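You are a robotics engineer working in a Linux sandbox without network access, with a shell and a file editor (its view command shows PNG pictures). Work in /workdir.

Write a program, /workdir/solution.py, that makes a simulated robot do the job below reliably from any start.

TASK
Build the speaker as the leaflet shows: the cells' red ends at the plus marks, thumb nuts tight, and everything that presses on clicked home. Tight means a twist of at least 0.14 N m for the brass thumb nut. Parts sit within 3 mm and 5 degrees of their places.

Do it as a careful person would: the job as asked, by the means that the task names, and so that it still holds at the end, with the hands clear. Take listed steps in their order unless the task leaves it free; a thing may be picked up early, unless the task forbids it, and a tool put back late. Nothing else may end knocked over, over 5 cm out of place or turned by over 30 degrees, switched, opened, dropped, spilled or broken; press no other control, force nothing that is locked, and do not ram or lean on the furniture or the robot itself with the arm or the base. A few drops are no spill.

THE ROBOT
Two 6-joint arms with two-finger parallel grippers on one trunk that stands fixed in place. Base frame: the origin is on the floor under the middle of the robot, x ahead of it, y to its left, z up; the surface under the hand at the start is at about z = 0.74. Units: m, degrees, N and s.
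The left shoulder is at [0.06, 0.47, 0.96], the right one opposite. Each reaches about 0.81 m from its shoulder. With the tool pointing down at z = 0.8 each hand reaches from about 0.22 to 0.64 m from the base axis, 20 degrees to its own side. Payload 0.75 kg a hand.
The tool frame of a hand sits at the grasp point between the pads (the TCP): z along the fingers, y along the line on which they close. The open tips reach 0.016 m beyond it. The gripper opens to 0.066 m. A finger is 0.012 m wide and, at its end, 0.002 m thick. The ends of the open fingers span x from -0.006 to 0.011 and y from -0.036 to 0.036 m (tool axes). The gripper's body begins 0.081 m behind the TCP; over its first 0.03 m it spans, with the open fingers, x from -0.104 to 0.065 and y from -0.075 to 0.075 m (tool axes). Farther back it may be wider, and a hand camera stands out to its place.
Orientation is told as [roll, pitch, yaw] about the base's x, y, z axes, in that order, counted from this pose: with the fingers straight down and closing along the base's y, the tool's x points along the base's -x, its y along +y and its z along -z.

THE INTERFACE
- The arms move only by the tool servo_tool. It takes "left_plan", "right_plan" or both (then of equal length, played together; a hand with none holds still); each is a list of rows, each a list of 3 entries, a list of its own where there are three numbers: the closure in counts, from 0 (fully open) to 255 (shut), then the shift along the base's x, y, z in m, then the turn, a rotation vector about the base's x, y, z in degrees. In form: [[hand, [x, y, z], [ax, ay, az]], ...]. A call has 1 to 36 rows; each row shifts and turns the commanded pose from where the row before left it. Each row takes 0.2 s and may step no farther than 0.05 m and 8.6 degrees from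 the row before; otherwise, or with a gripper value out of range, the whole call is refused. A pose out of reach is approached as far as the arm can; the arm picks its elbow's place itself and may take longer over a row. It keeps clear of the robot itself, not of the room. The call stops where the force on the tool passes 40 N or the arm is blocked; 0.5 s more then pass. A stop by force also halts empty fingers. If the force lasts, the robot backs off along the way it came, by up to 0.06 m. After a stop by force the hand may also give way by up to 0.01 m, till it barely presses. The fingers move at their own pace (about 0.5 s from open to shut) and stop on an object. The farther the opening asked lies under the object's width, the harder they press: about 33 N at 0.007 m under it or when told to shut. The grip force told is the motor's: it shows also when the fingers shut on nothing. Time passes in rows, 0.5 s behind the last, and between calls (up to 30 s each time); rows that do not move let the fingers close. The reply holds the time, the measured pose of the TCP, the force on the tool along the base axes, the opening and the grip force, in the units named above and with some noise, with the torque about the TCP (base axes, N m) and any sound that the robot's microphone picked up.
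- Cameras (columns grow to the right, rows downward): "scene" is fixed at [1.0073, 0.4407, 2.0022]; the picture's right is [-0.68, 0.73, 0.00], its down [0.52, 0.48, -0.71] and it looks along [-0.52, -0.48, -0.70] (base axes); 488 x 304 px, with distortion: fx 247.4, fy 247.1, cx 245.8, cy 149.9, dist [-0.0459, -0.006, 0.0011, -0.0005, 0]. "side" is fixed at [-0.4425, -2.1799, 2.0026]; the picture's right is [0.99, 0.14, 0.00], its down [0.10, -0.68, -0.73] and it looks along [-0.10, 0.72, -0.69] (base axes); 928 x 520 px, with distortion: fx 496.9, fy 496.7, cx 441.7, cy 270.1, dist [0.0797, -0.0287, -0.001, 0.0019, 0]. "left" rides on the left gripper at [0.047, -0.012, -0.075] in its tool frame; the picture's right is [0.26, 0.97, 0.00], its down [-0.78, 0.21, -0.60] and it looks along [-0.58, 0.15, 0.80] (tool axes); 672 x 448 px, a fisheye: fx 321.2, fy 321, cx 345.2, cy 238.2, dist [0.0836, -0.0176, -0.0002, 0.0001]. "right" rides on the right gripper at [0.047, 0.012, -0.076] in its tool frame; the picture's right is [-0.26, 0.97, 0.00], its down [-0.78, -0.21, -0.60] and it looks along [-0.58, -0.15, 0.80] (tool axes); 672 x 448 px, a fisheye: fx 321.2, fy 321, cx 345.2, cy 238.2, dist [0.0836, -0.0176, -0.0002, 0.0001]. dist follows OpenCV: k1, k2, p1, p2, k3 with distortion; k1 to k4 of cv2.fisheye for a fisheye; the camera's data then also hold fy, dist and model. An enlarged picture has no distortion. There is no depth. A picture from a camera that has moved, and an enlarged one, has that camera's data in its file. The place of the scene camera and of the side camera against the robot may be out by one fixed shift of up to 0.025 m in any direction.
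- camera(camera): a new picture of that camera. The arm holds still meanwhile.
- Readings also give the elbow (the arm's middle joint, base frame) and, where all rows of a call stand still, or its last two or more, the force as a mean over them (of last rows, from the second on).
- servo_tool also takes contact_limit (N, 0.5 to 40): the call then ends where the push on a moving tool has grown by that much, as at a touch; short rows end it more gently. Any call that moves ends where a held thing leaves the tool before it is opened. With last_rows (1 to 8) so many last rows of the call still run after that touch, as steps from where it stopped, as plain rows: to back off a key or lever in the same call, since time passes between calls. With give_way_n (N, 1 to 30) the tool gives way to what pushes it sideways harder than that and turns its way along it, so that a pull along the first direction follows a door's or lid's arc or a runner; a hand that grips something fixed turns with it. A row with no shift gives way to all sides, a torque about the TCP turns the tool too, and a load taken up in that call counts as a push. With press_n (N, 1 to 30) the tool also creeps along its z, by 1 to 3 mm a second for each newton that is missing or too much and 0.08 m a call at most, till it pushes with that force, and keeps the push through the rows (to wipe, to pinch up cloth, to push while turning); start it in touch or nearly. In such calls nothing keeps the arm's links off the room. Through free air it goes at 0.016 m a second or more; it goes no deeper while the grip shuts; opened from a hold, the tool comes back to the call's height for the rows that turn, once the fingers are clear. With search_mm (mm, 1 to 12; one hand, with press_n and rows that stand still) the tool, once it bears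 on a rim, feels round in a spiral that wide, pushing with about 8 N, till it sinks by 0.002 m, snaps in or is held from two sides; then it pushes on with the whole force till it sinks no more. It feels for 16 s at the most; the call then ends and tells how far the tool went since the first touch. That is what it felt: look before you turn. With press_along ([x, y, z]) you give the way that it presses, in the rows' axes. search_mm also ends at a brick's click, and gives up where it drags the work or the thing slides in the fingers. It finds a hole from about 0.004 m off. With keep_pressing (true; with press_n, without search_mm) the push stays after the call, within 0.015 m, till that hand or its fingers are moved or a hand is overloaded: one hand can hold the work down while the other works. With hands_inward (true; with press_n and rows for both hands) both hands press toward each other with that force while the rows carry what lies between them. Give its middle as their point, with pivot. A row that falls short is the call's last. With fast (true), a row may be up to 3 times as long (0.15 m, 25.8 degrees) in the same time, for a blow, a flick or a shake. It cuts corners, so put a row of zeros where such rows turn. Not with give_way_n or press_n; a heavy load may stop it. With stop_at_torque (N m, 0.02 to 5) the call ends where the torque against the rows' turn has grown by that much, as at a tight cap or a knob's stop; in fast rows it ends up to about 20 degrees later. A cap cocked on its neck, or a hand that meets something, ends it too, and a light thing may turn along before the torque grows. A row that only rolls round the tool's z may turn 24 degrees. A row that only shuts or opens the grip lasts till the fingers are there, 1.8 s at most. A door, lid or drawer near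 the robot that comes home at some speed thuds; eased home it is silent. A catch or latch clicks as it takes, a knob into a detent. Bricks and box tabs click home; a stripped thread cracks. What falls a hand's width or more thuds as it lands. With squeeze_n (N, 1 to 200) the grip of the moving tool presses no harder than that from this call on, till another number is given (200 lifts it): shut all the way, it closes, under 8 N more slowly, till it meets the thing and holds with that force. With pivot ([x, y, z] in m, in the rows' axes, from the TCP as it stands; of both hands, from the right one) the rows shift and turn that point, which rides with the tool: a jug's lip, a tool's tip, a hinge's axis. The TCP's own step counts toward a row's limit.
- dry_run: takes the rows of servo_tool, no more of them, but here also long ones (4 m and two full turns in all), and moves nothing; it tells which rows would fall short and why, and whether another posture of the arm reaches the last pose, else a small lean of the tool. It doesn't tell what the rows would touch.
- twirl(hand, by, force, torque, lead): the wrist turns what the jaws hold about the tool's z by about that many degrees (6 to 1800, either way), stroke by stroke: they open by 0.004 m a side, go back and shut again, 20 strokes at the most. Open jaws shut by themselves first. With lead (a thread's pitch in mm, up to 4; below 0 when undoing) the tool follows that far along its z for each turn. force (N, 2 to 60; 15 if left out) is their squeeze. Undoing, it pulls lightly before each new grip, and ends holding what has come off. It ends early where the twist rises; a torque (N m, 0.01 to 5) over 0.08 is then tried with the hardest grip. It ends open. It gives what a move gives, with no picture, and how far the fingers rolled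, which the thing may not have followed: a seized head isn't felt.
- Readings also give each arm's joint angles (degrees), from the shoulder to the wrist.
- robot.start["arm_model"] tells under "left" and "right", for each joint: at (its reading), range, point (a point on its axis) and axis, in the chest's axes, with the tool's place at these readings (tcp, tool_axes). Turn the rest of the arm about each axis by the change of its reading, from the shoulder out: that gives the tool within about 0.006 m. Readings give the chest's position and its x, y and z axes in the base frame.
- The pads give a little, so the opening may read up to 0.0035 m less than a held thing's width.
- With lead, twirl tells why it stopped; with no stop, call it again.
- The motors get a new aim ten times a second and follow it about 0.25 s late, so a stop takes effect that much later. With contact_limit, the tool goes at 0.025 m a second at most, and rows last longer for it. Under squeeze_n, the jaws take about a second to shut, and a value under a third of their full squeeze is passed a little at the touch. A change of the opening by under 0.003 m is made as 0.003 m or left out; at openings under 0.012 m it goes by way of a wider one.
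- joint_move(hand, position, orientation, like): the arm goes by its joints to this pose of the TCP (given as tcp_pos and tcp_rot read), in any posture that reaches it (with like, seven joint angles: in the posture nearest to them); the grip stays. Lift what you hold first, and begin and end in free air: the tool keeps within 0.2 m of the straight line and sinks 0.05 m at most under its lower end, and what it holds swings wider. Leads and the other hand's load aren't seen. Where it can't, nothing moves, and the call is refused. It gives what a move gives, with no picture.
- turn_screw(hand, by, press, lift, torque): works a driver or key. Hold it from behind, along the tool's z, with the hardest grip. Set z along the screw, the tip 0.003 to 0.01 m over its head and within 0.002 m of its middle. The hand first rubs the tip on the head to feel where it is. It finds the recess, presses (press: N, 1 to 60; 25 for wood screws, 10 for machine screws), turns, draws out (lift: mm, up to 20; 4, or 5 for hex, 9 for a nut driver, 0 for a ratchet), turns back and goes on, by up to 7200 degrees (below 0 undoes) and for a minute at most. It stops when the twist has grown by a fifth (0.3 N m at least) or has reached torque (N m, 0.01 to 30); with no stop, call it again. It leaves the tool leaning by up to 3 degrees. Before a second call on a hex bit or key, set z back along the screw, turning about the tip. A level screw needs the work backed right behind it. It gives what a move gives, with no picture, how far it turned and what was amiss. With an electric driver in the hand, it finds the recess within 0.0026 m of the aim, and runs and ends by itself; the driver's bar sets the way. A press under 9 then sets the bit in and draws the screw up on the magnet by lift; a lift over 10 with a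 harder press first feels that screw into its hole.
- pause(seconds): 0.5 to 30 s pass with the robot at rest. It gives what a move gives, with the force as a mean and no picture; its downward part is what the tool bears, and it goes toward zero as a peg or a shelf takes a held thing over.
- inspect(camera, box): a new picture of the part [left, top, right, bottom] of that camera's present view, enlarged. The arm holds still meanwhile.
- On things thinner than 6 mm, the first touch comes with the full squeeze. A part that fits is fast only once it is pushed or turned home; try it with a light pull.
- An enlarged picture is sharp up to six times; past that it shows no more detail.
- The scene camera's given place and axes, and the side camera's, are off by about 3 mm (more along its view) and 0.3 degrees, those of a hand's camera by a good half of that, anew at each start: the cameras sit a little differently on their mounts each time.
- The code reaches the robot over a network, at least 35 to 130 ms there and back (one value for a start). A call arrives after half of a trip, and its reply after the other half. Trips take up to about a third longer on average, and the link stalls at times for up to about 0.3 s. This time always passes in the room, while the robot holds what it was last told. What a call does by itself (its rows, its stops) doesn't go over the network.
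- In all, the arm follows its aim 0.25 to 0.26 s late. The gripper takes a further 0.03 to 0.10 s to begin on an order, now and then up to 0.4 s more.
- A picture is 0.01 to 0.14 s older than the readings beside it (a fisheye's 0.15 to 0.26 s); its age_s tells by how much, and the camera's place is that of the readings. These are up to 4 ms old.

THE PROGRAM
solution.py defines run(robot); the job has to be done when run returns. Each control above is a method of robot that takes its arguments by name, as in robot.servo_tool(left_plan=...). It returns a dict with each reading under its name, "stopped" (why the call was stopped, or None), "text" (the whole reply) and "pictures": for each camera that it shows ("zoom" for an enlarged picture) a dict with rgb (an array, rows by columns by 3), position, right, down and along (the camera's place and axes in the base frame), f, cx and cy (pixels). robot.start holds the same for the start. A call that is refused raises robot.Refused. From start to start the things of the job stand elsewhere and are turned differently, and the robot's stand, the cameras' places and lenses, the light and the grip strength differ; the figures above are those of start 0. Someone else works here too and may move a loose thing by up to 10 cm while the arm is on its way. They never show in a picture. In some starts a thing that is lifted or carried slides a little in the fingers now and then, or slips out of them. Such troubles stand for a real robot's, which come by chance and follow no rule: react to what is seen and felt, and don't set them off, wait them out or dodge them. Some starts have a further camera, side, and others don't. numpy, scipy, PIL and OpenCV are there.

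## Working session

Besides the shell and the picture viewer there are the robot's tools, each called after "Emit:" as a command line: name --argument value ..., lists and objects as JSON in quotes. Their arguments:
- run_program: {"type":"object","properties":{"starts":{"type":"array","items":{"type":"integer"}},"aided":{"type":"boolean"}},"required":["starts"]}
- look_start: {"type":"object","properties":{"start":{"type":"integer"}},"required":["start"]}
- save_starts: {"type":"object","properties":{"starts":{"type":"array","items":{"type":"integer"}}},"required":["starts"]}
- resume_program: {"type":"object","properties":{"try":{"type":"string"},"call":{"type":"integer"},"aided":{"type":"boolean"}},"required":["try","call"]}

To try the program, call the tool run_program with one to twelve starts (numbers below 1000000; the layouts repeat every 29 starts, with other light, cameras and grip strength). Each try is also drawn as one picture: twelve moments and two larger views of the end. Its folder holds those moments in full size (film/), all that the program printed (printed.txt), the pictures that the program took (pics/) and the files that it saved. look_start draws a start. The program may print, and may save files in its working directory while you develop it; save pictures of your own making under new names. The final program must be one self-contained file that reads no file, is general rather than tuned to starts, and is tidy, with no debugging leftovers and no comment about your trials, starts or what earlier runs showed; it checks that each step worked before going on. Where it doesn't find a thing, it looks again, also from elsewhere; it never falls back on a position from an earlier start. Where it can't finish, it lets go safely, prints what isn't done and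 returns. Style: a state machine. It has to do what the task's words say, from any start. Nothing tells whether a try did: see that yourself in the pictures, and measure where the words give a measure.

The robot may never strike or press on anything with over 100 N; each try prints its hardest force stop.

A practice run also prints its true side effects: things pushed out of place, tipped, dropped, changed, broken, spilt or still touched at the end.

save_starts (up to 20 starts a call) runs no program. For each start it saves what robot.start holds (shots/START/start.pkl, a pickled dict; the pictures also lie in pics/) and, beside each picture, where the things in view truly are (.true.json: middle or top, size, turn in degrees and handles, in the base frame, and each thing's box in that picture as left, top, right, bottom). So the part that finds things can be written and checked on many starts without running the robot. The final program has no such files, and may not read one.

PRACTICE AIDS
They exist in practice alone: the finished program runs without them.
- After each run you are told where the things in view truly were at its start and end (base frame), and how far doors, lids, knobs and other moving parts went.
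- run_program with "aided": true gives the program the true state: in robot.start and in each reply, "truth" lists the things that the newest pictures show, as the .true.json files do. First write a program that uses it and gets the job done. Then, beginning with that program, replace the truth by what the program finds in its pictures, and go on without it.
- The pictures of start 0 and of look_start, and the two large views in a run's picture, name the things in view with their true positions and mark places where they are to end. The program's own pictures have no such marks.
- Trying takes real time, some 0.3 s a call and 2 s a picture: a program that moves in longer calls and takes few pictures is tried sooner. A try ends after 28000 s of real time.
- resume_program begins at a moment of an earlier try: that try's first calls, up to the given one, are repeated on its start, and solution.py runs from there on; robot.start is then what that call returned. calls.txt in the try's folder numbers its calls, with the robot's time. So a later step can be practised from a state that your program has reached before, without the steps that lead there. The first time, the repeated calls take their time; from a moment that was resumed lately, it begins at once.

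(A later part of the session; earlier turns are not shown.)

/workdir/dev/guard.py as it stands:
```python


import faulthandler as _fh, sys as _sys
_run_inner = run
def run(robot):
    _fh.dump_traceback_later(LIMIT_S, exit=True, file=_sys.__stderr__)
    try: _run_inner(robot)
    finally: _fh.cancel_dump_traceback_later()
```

```bash
cd /workdir && ls runs | tail -20 && wc -l src/*.py && cat build.sh && cat dev/_stop.py
```

```text
021_start19
022_start19
023_start19
024_start19
025_start19
026_start19
027_start19
028_start19
029_start0
029_start1
029_start11
029_start13
029_start16
029_start2
029_start22
029_start25
029_start3
029_start5
029_start6
029_start8
   80 src/a_geom.py
  107 src/b1_shape.py
  201 src/b2_kit.py
  255 src/c_arm.py
  190 src/d_view.py
  156 src/e_eye.py
  148 src/f_plan.py
  151 src/g_bench.py
  544 src/h_job.py
 1832 total
#!/bin/bash
# build.sh LIMIT_S dev-files...   (LIMIT_S=0: final build, no guard)
cd /workdir; L=$1; shift
cat src/*.py "$@" > solution.py
if [ "$L" != 0 ]; then sed "s/LIMIT_S/$L/" dev/guard.py >> solution.py; fi
grep -n "while " solution.py; python3 -m py_compile solution.py && wc -l solution.py

_H.stop=lambda j: j.troubles>10
MOST_TRIES=3
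_choose0=Job.choose
def _choose(self):
    for s in self.bench.steps:
        if not s.done and (s.part is NUT or s.tries>=MOST_TRIES and self.bench.closed):
            s.done=True
            if s.part is not NUT: print('SKIPPED', s.part.name)
            continue
        if not s.done: break
    return _choose0(self)
Job.choose=_choose
_push0=Job.push
def _push(self):
    r=_push0(self)
    return 'choose' if r=='finish' else r
Job.push=_push
```

```bash
cd /workdir && cat src/h_job.py
```

```text
# ---------------------------------------------------------------- the job

MOST_STATES, MOST_TRIES, MOST_TROUBLES = 400, 6, 30
PRESS_FORCES = (5, 9, 13, 17, 21, 25)
PATCH = (0.10, 0.16)
PUSH_FORCES = (12, 18, 23, 27, 30, 33)
MOST_STROKES, WRIST_SWING = 12, 160 * DEG
NUT_TWIST, WRIST_FRICTION = 0.14, 0.05


class Job:
    """The state machine: each state does its work, checks it, and returns the name of the next."""

    def __init__(self, robot):
        self.robot = robot
        self.arms = {side: Arm(robot, side) for side in ("left", "right")}
        self.left, self.right = self.arms.values()
        self.left.partner, self.right.partner = self.right, self.left
        self.eyes = {arm: Eye(arm) for arm in self.arms.values()}
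        self.bench = Bench()
        self.arm = self.left
        self.step = self.item = self.spot = self.target = None
        self.state = "prepare"
        self.troubles = self.drags = 0

    def run(self):
        for _ in range(MOST_STATES):
            if self.state == "finish":
                break
            self.advance()
        self.finish()

    def advance(self):
        try:
            self.state = getattr(self, self.state)()
        except (Trouble, self.robot.Refused) as trouble:
            print(f"{self.state}: {trouble}")
            self.troubles += 1
            self.state = "recover" if self.troubles < MOST_TROUBLES else "finish"

    # ------------------------------------------------------------ helpers

    @property
    def eye(self):
        return self.eyes[self.arm]

    def park(self, arm):
        goal = tool_pose((0.35, 0.93 * arm.shoulder[1], 0.99), 0.0)
        if arm.miss(goal)[0] > 0.03:
            arm.travel(goal)

    def use(self, arm):
        self.park(arm.partner)
        self.arm = arm

    def view_of(self, centre, extent, distance, swing=0.0, lean=0.0):
        """Goes to look at a region from above."""
        self.arm.travel(self.eye.lookout(centre, distance, swing * DEG, lean * DEG))
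        return self.eye.look(around(centre, *extent))

    def view_patch(self, centre, extent=PATCH, distance=0.28, heading=0.0):
        return self.view_of(centre, extent, distance, heading - self.arm.bearing(centre) / DEG)

    def first_sight(self, shape, region, level, turns, wanted=1):
        """Finds things of a shape in a wide region, looking from several places if need be."""
        for offset, swing in (((0, 0), 0), ((-0.08, 0), 30), ((0.08, 0), -30), ((0, 0.1), 0), ((0, -0.1), 0)):
            centre = np.array([*np.add(region, offset), level])
            view = self.view_patch(centre, (0.2, 0.27), 0.38, swing)
            found = [seen for seen in discover(view, shape, centre, (0.17, 0.2), turns) if seen.score > 0.45]
            if found:
                return found
        raise Trouble(f"the {shape.name} is nowhere to be seen")

    def study(self, shape, guess, level, angles=SURVEY_ANGLES):
        """Looks at a level thing from several sides and calibrates the arm by it; gives its pose and the views."""
        name, views = f"{shape.name} {len(self.eye.landmarks)}", []
        for distance, swing, lean in angles:
            view = self.view_of(carry(guess, shape.middle), np.ptp(carry(guess, shape.corners), axis=0)[:2] / 2 + 0.03, distance, swing, lean)
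            centre = np.r_[guess[:2, 3], level]
            turns = yaw_of(guess) + np.arange(-8, 9, 2) * DEG * (shape.round_about is None)
            found = discover(view, shape, centre, (0.04, 0.04), np.unique(turns), 2)
            if found and found[0].score > 0.45:
                self.eye.note(name, found[0], level, shape.round_about is not None)
                views.append((view, found[0].pose))
                guess = self.eye.calibrate()[name]
        if len(views) < 2:
            raise Trouble(f"the {shape.name} does not show clearly")
        return guess, views

    # ------------------------------------------------------------ getting to know the table

    def prepare(self):
        for arm in sorted(self.arms.values(), key=lambda arm: arm.pose[2, 3]):
            self.park(arm)
        for eye in self.eyes.values():
            eye.arm.send([], 2)
            eye.learn_mount()
        return "survey"

    def survey(self):
        """Calibrates each arm by a big part in its tray and by the shell, which also ties the two together."""
        bench, angles = self.bench, ((0.3, 0, 0), *SURVEY_ANGLES)
        shells, facing = [], 0.0
        for arm, part, region in ((self.left, PANEL, PANEL_REGION), (self.right, GRILLE, GRILLE_REGION)):
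            self.use(arm)
            found = self.first_sight(part.shape, region, part.rest, np.arange(-115, -64, 3) * DEG if part is PANEL else [0.0])
            self.study(part.shape, levelled(found[0].pose), part.rest, angles)
            guess = shells[0] if shells else self.first_sight(SHELL, SHELL_REGION, TABLE_Z, np.arange(0, 180, 3) * DEG)[0].pose
            shell, views = self.study(SHELL, levelled(guess), TABLE_Z, angles)
            shells.append(shell)
            facing += sum(bench.faces_right_way(view, pose) for view, pose in views)
        self.tie_arms(*shells)
        places = {arm: eye.calibrate() for arm, eye in self.eyes.items()}
        (panel, bench.shell), (grille, _) = (list(places[arm].values())[-2:] for arm in (self.left, self.right))
        if facing < 0:
            bench.shell = bench.shell @ frame(about_z(np.pi))
        bench.enter(Item(PANEL, Sighting(panel, 1, 1, 1)))
        bench.trays["left"] = frame(about_z(yaw_of(panel) + np.pi / 2), (*panel[:2, 3], TABLE_Z)) @ shift(x=-0.095)
        bench.trays["right"] = shift(*grille[:2, 3], TABLE_Z)
        self.place_right_tray()
        return "take_stock"

    def tie_arms(self, left_shell, right_shell):
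        """Turns each arm about its shoulder till both see the shell in one place."""
        columns = [np.r_[1.0, np.cross(UP, shell[:3, 3] - arm.shoulder)[:2]] * sign
                   for arm, shell, sign in ((self.left, left_shell, 1), (self.right, right_shell, -1))]
        weights = 1 / np.array([0.4 * DEG, 2 * MM, 2 * MM])
        turns = np.linalg.lstsq(np.r_[np.transpose(columns) * weights[:, None], np.eye(2) / (2 * DEG)],
                                np.r_[gap(right_shell, left_shell)[2:5] * weights, 0, 0], rcond=None)[0]
        for arm, angle in zip((self.left, self.right), turns):
            arm.errors[0] += angle * arm.axes[0, 2]

    def place_right_tray(self):
        """The right tray lies under the two grilles."""
        self.use(self.right)
        centre = self.bench.trays["right"][:3, 3]
        view = self.view_patch(centre, (0.11, 0.2), 0.3)
        self.bench.take_in(view, centre, (0.1, 0.19), (GRILLE, DRIVER))
        grilles = sorted((item.pose[:2, 3] for item in self.bench.stock if item.part is GRILLE), key=lambda place: place[1])
        if len(grilles) == 2:
            across = grilles[1] - grilles[0]
            yaw = np.clip(np.arctan2(-across[0], across[1]), -12 * DEG, 12 * DEG)
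            self.bench.trays["right"] = frame(about_z(yaw), (*np.mean(grilles, axis=0), TABLE_Z)) @ shift(x=-0.02)

    def take_stock(self):
        bench = self.bench
        for side, centre in sorted(bench.patches()[0], key=lambda patch: patch[0] == "left"):
            self.use(self.arms[side])
            parts = [part for part in bench.wanted() if part is not PANEL]
            bench.take_in(self.view_patch(centre), centre, PATCH, parts)
        near = np.array([bench.trays["left"][0, 3] - 0.21, bench.trays["left"][1, 3] - 0.25, TABLE_Z])
        bench.find_table_edge(self.view_of(near, (0.09, 0.17), 0.3))
        return "shift_shell"

    def search(self):
        """Looks over the table again for the part that is next, nearest first and each time from another side."""
        bench, part = self.bench, self.step.part
        near, far = bench.patches()
        home = "left" if part in (CELL, BOARD, PANEL, NUT) else "right"
        start = bench.trays[home][:3, 3] if self.item is None or self.item.part is not part else self.item.pose[:3, 3]
        patches = [(self.arm.side, start)] * (self.item is not None and self.item.part is part)
        patches += sorted(near, key=lambda patch: np.linalg.norm(patch[1] - start)) + far
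        for side, centre in patches:
            self.use(self.arms[side])
            centre = np.r_[centre[:2], TRAY_Z]
            view = self.view_patch(centre, np.add(PATCH, 0.1 * (part is PANEL)), 0.28 + 0.1 * (part is PANEL), (0, 25, -25)[self.step.tries % 3])
            bench.take_in(view, centre, PATCH, [part])
            if any(item.part is part for item in bench.stock):
                break
        return "choose"

    def find_speaker(self):
        """Finds the shell again, also if it has been moved."""
        bench = self.bench
        centre = carry(bench.shell, SHELL.middle)
        for extent, distance, swing in ((0.025, 0.27, 0), (0.11, 0.36, 20), (0.11, 0.36, -30)):
            view = self.view_of(centre, np.ptp(carry(bench.shell, SHELL.corners), axis=0)[:2] / 2 + extent, distance, swing)
            seen = bench.sight_speaker(view, 5)
            if seen.score < FOUND:
                seat = shift(z=PANEL_SEAT * MM * bench.closed)
                turns = yaw_of(bench.shell) + np.arange(-45, 46, 3) * DEG
                found = discover(view, PANEL.shape if bench.closed else SHELL, (bench.shell @ seat)[:3, 3], (0.12, 0.12), turns)
                if found and found[0].score > seen.score:
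                    seen = found[0]
                    seen.pose = seen.pose @ inverse(seat)
            if seen.score > 0.45:
                bench.shell = frame(about_z(yaw_of(seen.pose)), (*seen.pose[:2, 3], TABLE_Z))
                return seen.pose
        raise Trouble("the shell does not show clearly")

    def shift_shell(self):
        """Slides the shell by its wall to where both hands reach it well."""
        bench = self.bench
        goal = bench.best_place(self.left, self.right)
        now, best = shell_trouble(np.array([bench.shell, goal]), self.left, self.right, bench.table_edge)
        plan = now > max(best + 0.008, 0) and self.drags < 7 and plan_drag(
            [self.left, self.right], bench.shell, goal, bench.obstacles(), bench.table_edge)
        if not plan:
            return "settle_in"
        self.drags += 1
        arm, grip, poses = plan
        self.use(arm)
        arm.set_opening(0.02)
        arm.travel(arm.within_reach(shift(z=HOVER + 0.02) @ bench.shell @ grip))
        seen = bench.sight_speaker(self.eye.look(around(carry(bench.shell, grip[:3, 3]), 0.09, 0.09)), 5)
        if seen.score > 0.45 and np.abs(gap(seen.pose, bench.shell)[3:]).max() < 0.015:
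            self.close_on(seen.pose @ grip, 0.024, 2.8 * MM)
            height = (arm.pose @ inverse(grip))[2, 3] - TABLE_Z
            free = arm.move(*(shift(z=height) @ poses[1:] @ grip), pace=0.015, rests=3)
            bench.shell = frame(about_z(yaw_of(arm.pose @ inverse(grip))), (*(arm.pose @ inverse(grip))[:2, 3], TABLE_Z))
            arm.require(free, arm.pose, np.inf)
            self.let_go(0.02)
        self.find_speaker()
        return "shift_shell"

    def settle_in(self):
        """Calibrates both arms once more, from close by, where the work is done."""
        shells = {}
        for arm in (self.right, self.left):
            self.use(arm)
            shells[arm] = self.study(SHELL, self.bench.shell, TABLE_Z, CLOSE_ANGLES)[0]
        self.tie_arms(shells[self.left], shells[self.right])
        self.eyes[self.right].calibrate()
        self.bench.shell = list(self.eye.calibrate().values())[-1]
        return "choose"

    # ------------------------------------------------------------ handling

    def close_on(self, tool, depth, width):
        """Goes down round a thing from this far above, and shuts the fingers on it."""
        arm, above = self.arm, shift(z=depth) @ tool
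        arm.require(arm.move(above, pace=0.015), above, 0.012)
        arm.settle(above, 0.8 * MM)
        left = arm.glide(tool, 0.006)
        if left > 3.5 * MM:
            raise Trouble("the fingers came down on something")
        if arm.lift > TOUCH_FORCE or left > 1 * MM:
            arm.bear_down(0)
        else:
            arm.settle(tool, 1.0 * MM, 2)
        self.shut_on(width)

    def shut_on(self, width):
        self.arm.set_opening(0)
        if not -4.5 * MM < self.arm.opening - width < 2 * MM:
            raise Trouble("the fingers did not shut on the part")

    def let_go(self, width, part=None):
        """Opens the fingers and lifts them, to where the camera has the part in view."""
        arm = self.arm
        arm.set_opening(width)
        arm.load = None
        above = self.peek_pose(part, arm.pose, HOVER) if part else arm.within_reach(shift(z=HOVER) @ arm.pose)
        arm.require(arm.move(shift(z=0.022) @ arm.pose, above, pace=0.015, rests=3 * bool(part)), above, np.inf)

    def choose(self):
        """Takes the leaflet's next step and plans which hand does it, and whether the other must hand the part over."""
        bench = self.bench
        self.step = step = next((step for step in bench.steps if not step.done), None)
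        if step is None or step.tries >= MOST_TRIES:
            return "finish"
        step.tries += 1
        part, target = step.part, bench.shell @ step.seat
        items = [item for item in bench.stock if item.part is part]
        if not items:
            return "search"
        leans = LEANS[:1] if part is NUT else LEANS
        plans = [(*plan_grip(arm, part, item.pose, target, bench.loose(item) + bench.built(), bench.built(), leans), arm, item, None)
                 for item in items for arm in self.arms.values()]
        if part.round and min(plan[0] for plan in plans) > 1.5:
            for spot in bench.resting_spots(part):
                things = bench.loose() + bench.built()
                onward = {arm: plan_grip(arm, part, spot, target, things, bench.built(), leans)[0] for arm in self.arms.values()}
                last = min(onward, key=onward.get)
                for item in items if np.isfinite(onward[last]) else ():
                    cost, grip, picked = plan_grip(last.partner, part, item.pose, spot, bench.loose(item) + bench.built(), things)
                    plans.append((cost + onward[last] + 1.0, grip, picked, last.partner, item, spot))
        cost, grip, picked, arm, self.item, self.spot = min(plans, key=lambda plan: plan[0])
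        if not np.isfinite(cost):
            raise Trouble(f"no hand reaches both the {part.name} and its place")
        self.item.pose, arm.grip = picked, grip
        self.use(arm)
        return "pick"

    def pick(self):
        arm, item, part = self.arm, self.item, self.item.part
        arm.set_opening(jaw_width(part))
        for across in (5, 2):
            before = item.pose
            arm.travel(self.peek_pose(part, item.pose @ arm.grip, HOVER))
            view = self.eye.look(carry(item.pose, part.shape.corners * 1.0 + np.sign(part.shape.corners - part.shape.middle) * 0.015))
            seen = pinpoint(view, part.shape, item.pose, loose_spread(part, across), self.bench.loose(item))
            if seen.score < 0.45:
                self.bench.stock.remove(item)
                return "search"
            item.pose = seen.pose
            if np.abs(carry(before, part.shape.corners) - carry(item.pose, part.shape.corners)).max() < 4 * MM:
                break
        tool = item.pose @ arm.grip
        self.close_on(tool, part.shape.corners[:, 2].max() - part.spot[2] + 4 * MM, part.width)
        self.bench.stock.remove(item)
        arm.grip = inverse(item.pose) @ arm.pose
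        arm.grip, arm.load = arm.grip @ shift(y=carry(inverse(arm.grip), part.spot)[1]), part
        above = arm.within_reach(shift(z=HOVER) @ tool)
        arm.require(arm.move(shift(z=0.015) @ tool, above, pace=0.012, rests=0), above, np.inf)
        return "place" if self.spot is None else "set_down"

    def peek_pose(self, part, tool, height, aside=None):
        """Above a tool pose, and a little aside so that the camera sees past the fingers and the part."""
        if aside is None:
            aside = -unit(tool[:3, 0] * (1, 1, 0)) * min(part.shape.size[:2].min() / 2, 0.045)
        for share in (1.0, 0.8, 0.5, 0.0):
            pose = shift(*(aside * share + UP * height)) @ tool
            if self.arm.strain(pose) < 0.9:
                break
        return self.arm.within_reach(pose)

    def holds(self, part):
        return self.arm.closure == 255 and -4.5 * MM < self.arm.opening - part.width < 2.5 * MM

    def look_past_part(self, points):
        """A view of these points and of the held part, by which it corrects the grip."""
        arm, part = self.arm, self.step.part
        if not self.holds(part):
            raise Trouble(f"the {part.name} has left the fingers")
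        corners = carry(arm.pose @ inverse(arm.grip), np.clip(part.shape.corners, part.spot - 0.09, part.spot + 0.09))
        view = self.eye.look(np.r_[corners, points])
        view.covers.pop()
        spread = np.array([1.0 * DEG, 3 * DEG, 0.7 * DEG, 2 * MM, 0.4 * MM, 1.5 * MM])
        seen = pinpoint(view, part.shape, arm.pose @ inverse(arm.grip), spread, pivot=arm.pose @ shift(z=0.012))
        if seen.score > 0.35:
            arm.grip = inverse(seen.pose) @ arm.pose
        view.covers.append((part.shape, arm.pose @ inverse(arm.grip)))
        return view

    def set_down(self):
        """Leaves the part where the other hand reaches it."""
        arm, bench, part = self.arm, self.bench, self.step.part
        target = best_spin(arm, part, self.spot, arm.grip, bench.loose() + bench.built(), part.width + 0.006)[1]
        arm.travel(self.peek_pose(part, target @ arm.grip, HOVER))
        seen = bench.sight_speaker(self.look_past_part(around(target[:3, 3], 0.055, 0.055)), 4, target[:3, 3])
        if seen.score > 0.45 and target[2, 3] > TRAY_Z:
            target = seen.pose @ inverse(bench.shell) @ target
        above = shift(z=0.012) @ target @ arm.grip
        arm.require(arm.move(above, pace=0.015), above, 0.012)
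        arm.settle(above, 1.5 * MM)
        arm.glide(shift(z=-4 * MM) @ target @ arm.grip)
        arm.bear_down(0)
        self.item.pose = frame(target[:3, :3], (*(arm.pose @ inverse(arm.grip))[:2, 3], self.spot[2, 3]))
        self.let_go(jaw_width(part))
        bench.stock.append(self.item)
        return "choose"

    def place(self):
        """Brings the part over its seat by what the camera shows of both."""
        arm, bench, step, part = self.arm, self.bench, self.step, self.step.part
        seat = inverse(bench.shell) @ best_spin(arm, part, bench.shell @ step.seat, arm.grip, bench.built(), part.width + 0.006)[1]
        for k, across in enumerate((4, 1.0)[:1 if part is PANEL else 2]):
            tool, spot = bench.shell @ seat @ arm.grip, carry(bench.shell @ seat, part.spot * (1, 1, 0))
            aside = bench.shell[:3, 0] * 0.085 if part is PANEL else None
            arm.travel(shift(z=part.entry + 0.01) @ tool if k else self.peek_pose(part, tool, part.entry + 0.028, aside))
            view = self.look_past_part(around(spot, 0.055, 0.055))
            seen = bench.sight_speaker(view, across, spot)
            if seen.score > 0.55 and seen.shown > 0.3:
                bench.shell = seen.pose
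            elif not k:
                self.find_speaker()
                raise Trouble(f"the seat of the {part.name} does not show clearly")
            if step.peg and not k:
                foot = bench.shell @ shift(*seat[:2, 3], PANEL_TOP * MM)
                peg = pinpoint(view, step.peg, foot, leeway(0.2, 0.1, 0.8, 0.3), bench.built()[1:], good=0.0)
                if peg.score > 0.5:
                    seat[:2, 3] = (inverse(bench.shell) @ peg.pose)[:2, 3]
        self.target = bench.shell @ seat
        return "insert"

    def insert(self):
        """Lowers the part; where it comes down on a rim, lifts it and tries a little to the side."""
        arm, part = self.arm, self.step.part
        arm.heard.clear()
        for offset in np.r_[np.zeros((1, 3)), ring_points(1.5 * MM, 0, 6)[[0, 3, 1, 4, 2, 5]]]:
            tool = shift(*offset) @ self.target @ arm.grip
            above = shift(z=part.entry + 3.5 * MM) @ tool
            arm.require(arm.move(above, pace=0.015), above, 0.012)
            arm.settle(above, 0.5 * MM, 8)
            say('   above', gap(arm.pose, above) / np.repeat([DEG, MM], 3))
            arm.glide(shift(z=-4 * MM) @ tool, 0.003)
            say('   left %.1f' % (self.height_left() / MM), 'miss', gap(arm.pose @ inverse(arm.grip), self.target) / np.repeat([DEG, MM], 3))
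            if "snap" in arm.heard or self.height_left() < part.entry - 2.5 * MM or not self.holds(part):
                return "press"
        raise Trouble(f"the {part.name} does not go in")

    def height_left(self):
        """How far the held part still stands above its seat."""
        return (self.arm.pose @ inverse(self.arm.grip) - self.target)[2, 3]

    def press_till_click(self, forces):
        arm = self.arm
        for force in forces:
            if "snap" in arm.heard or (arm.load and not self.holds(arm.load)) or not arm.bear_down(force):
                break
            say('   left %.1f' % (self.height_left() / MM))
        arm.bear_down(0)
        self.step.fast |= self.step.part.clicks and "snap" in arm.heard

    def press(self):
        part = self.step.part
        self.press_till_click(PRESS_FORCES if part.clicks else PRESS_FORCES[:1])
        self.let_go(min(part.width + 0.009, OPEN_WIDTH), part)
        return "check"

    def sight_seated(self, across):
        """Looks at the step's seat; gives the sighting of the part there, and how far it lies off the seat."""
        bench, step, part = self.bench, self.step, self.step.part
        seat = bench.shell @ step.seat
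        centre = carry(seat, part.shape.middle)
        view = self.eye.look(around(centre, *np.ptp(carry(seat, part.shape.corners), axis=0) / 2 + (0.035, 0.035, 0)))
        view.covers.append((part.shape, seat))
        speaker = bench.sight_speaker(view, across, centre)
        if speaker.score > 0.5:
            bench.shell = speaker.pose
        view.covers.pop()
        seat = bench.shell @ step.seat
        seen = pinpoint(view, part.shape, seat, leeway(2, 2, 1.5, 3), bench.built())
        say('   off seat', gap(seen.pose, seat) / np.repeat([DEG, MM], 3))
        return seen, gap(seen.pose, seat)

    def check(self):
        """Makes sure that the part sits in its place and is fast."""
        bench, step, part = self.bench, self.step, self.step.part
        if part is PANEL:
            self.arm.travel(self.eye.lookout(carry(bench.shell, SHELL.middle), 0.27))
        seen, off = self.sight_seated(3)
        if part is PANEL:
            view = self.eye.look(around(carry(bench.shell, SHELL.middle), 0.08, 0.15))
            for place in STUD_PLACES:
                pinpoint(view, STUD, seen.pose @ shift(*np.multiply(place, MM), 4 * MM), leeway(0.2, 0.1, 0.6, 0.5), good=0.0)
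        if step.fast:
            step.done = True
            return "choose"
        if seen.score < 0.4:
            raise Trouble(f"the {part.name} is not in its place")
        self.target = seen.pose
        return "screw" if part is NUT else "push"

    def push(self):
        """Presses a part that has not clicked once more, with the fingertips on its top."""
        arm, step, part = self.arm, self.step, self.step.part
        step.tries += 1
        if step.tries > MOST_TRIES:
            return "finish"
        top = carry(self.target, (*part.spot[:2], part.top))
        tool = grip_pose(top, heading_of(arm.pose), np.arccos(min(-arm.pose[2, 2], 1.0)))
        arm.set_opening(part.width - 6 * MM)
        above = shift(z=8 * MM) @ tool
        arm.require(arm.move(above, pace=0.015), above, 0.012)
        arm.settle(above, 0.8 * MM)
        arm.heard.clear()
        arm.glide(shift(z=-4 * MM) @ tool, 0.003)
        self.press_till_click(PUSH_FORCES)
        arm.move(shift(z=8 * MM) @ arm.pose, rests=0)
        self.let_go(jaw_width(part), part)
        return "check"

    def screw(self):
        """Turns the nut down, stroke by stroke, till it feels tight."""
        arm, step = self.arm, self.step
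        step.tries += 1
        if step.tries > MOST_TRIES:
            return "finish"
        arm.find_roll_axis()
        for stroke in range(MOST_STROKES):
            arm.set_opening(jaw_width(NUT))
            arm.require(arm.roll(arm.twist - WRIST_SWING, rests=2), arm.pose, np.inf)
            seen, off = self.sight_seated(3)
            if seen.score < 0.4:
                raise Trouble("the thumb nut does not show on its stud")
            tool = grip_pose(carry(seen.pose, NUT.spot + (0, 0, 1 * MM)), heading_of(arm.pose), 0.0, 0.7 * MM)
            astray = (arm.pose - tool)[:3, 3]
            say('   astray', astray / MM)
            if np.hypot(*astray[:2]) > 1.6 * MM or not -1.3 * MM < astray[2] < 2.2 * MM:
                self.close_on(tool, 4 * MM if stroke else 13 * MM, NUT.width)
            else:
                self.shut_on(NUT.width)
            if not arm.roll(arm.twist + WRIST_SWING, (23 if off[5] > 1.5 * MM else 12) * DEG, stop_at_torque=0.12):
                step.fast = off[5] < 2.2 * MM and self.feels_tight()
                break
        self.let_go(jaw_width(NUT), NUT)
        return "check"

    def feels_tight(self):
        """Twists on a little at a time; tells whether the nut bore well more than the twist asked for."""
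        arm, torques = self.arm, [0.0, 0.0]
        for _ in range(7):
            if arm.twist < -170 * DEG or not self.holds(NUT) or torques[-2] > 1.4 * NUT_TWIST:
                break
            arm.roll(2.5 * DEG, rests=3)
            torques = sorted([*torques, arm.torque - WRIST_FRICTION])
        say('   torques', np.array(torques))
        return torques[-2] > 1.15 * NUT_TWIST

    # ------------------------------------------------------------ when things go wrong, and the end

    def recover(self):
        """Gets the hand clear, finds the speaker again and goes on from there."""
        arm, bench = self.arm, self.bench
        if arm.load and not self.holds(arm.load):
            self.item.pose = frame(self.item.pose[:3, :3], (*arm.pose[:2, 3], arm.load.rest))
            arm.load = None
        if not arm.load:
            arm.set_opening(min(max(arm.opening + 0.006 * (arm.closure == 255), 0.012), OPEN_WIDTH))
        arm.move(arm.within_reach(shift(z=np.clip(TRAVEL_Z - arm.pose[2, 3], 0, HOVER)) @ arm.pose), pace=0.015)
        if bench.table_edge is None:
            return "take_stock" if bench.trays else "survey"
        self.find_speaker()
        if self.step is None:
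            return "shift_shell"
        if not arm.load:
            return "choose"
        self.step.tries += 1
        return "finish" if self.step.tries > MOST_TRIES else "place" if self.spot is None else "set_down"

    def finish(self):
        """Puts down what a hand still holds, takes the hands away, and tells how far the job got."""
        arm = self.arm
        try:
            if arm.load and self.holds(arm.load):
                tool = self.item.pose @ arm.grip
                arm.travel(arm.within_reach(shift(z=0.02) @ tool))
                arm.glide(tool)
                arm.bear_down(0)
                self.let_go(jaw_width(arm.load))
            for arm in (arm, arm.partner):
                self.park(arm)
        except (Trouble, self.robot.Refused) as trouble:
            print(f"finish: {trouble}")
        missing = [step.part.name for step in self.bench.steps if not step.done]
        print("Not done: " + ", ".join(missing) if missing else "The speaker is built.")


def run(robot):
    Job(robot).run()
```

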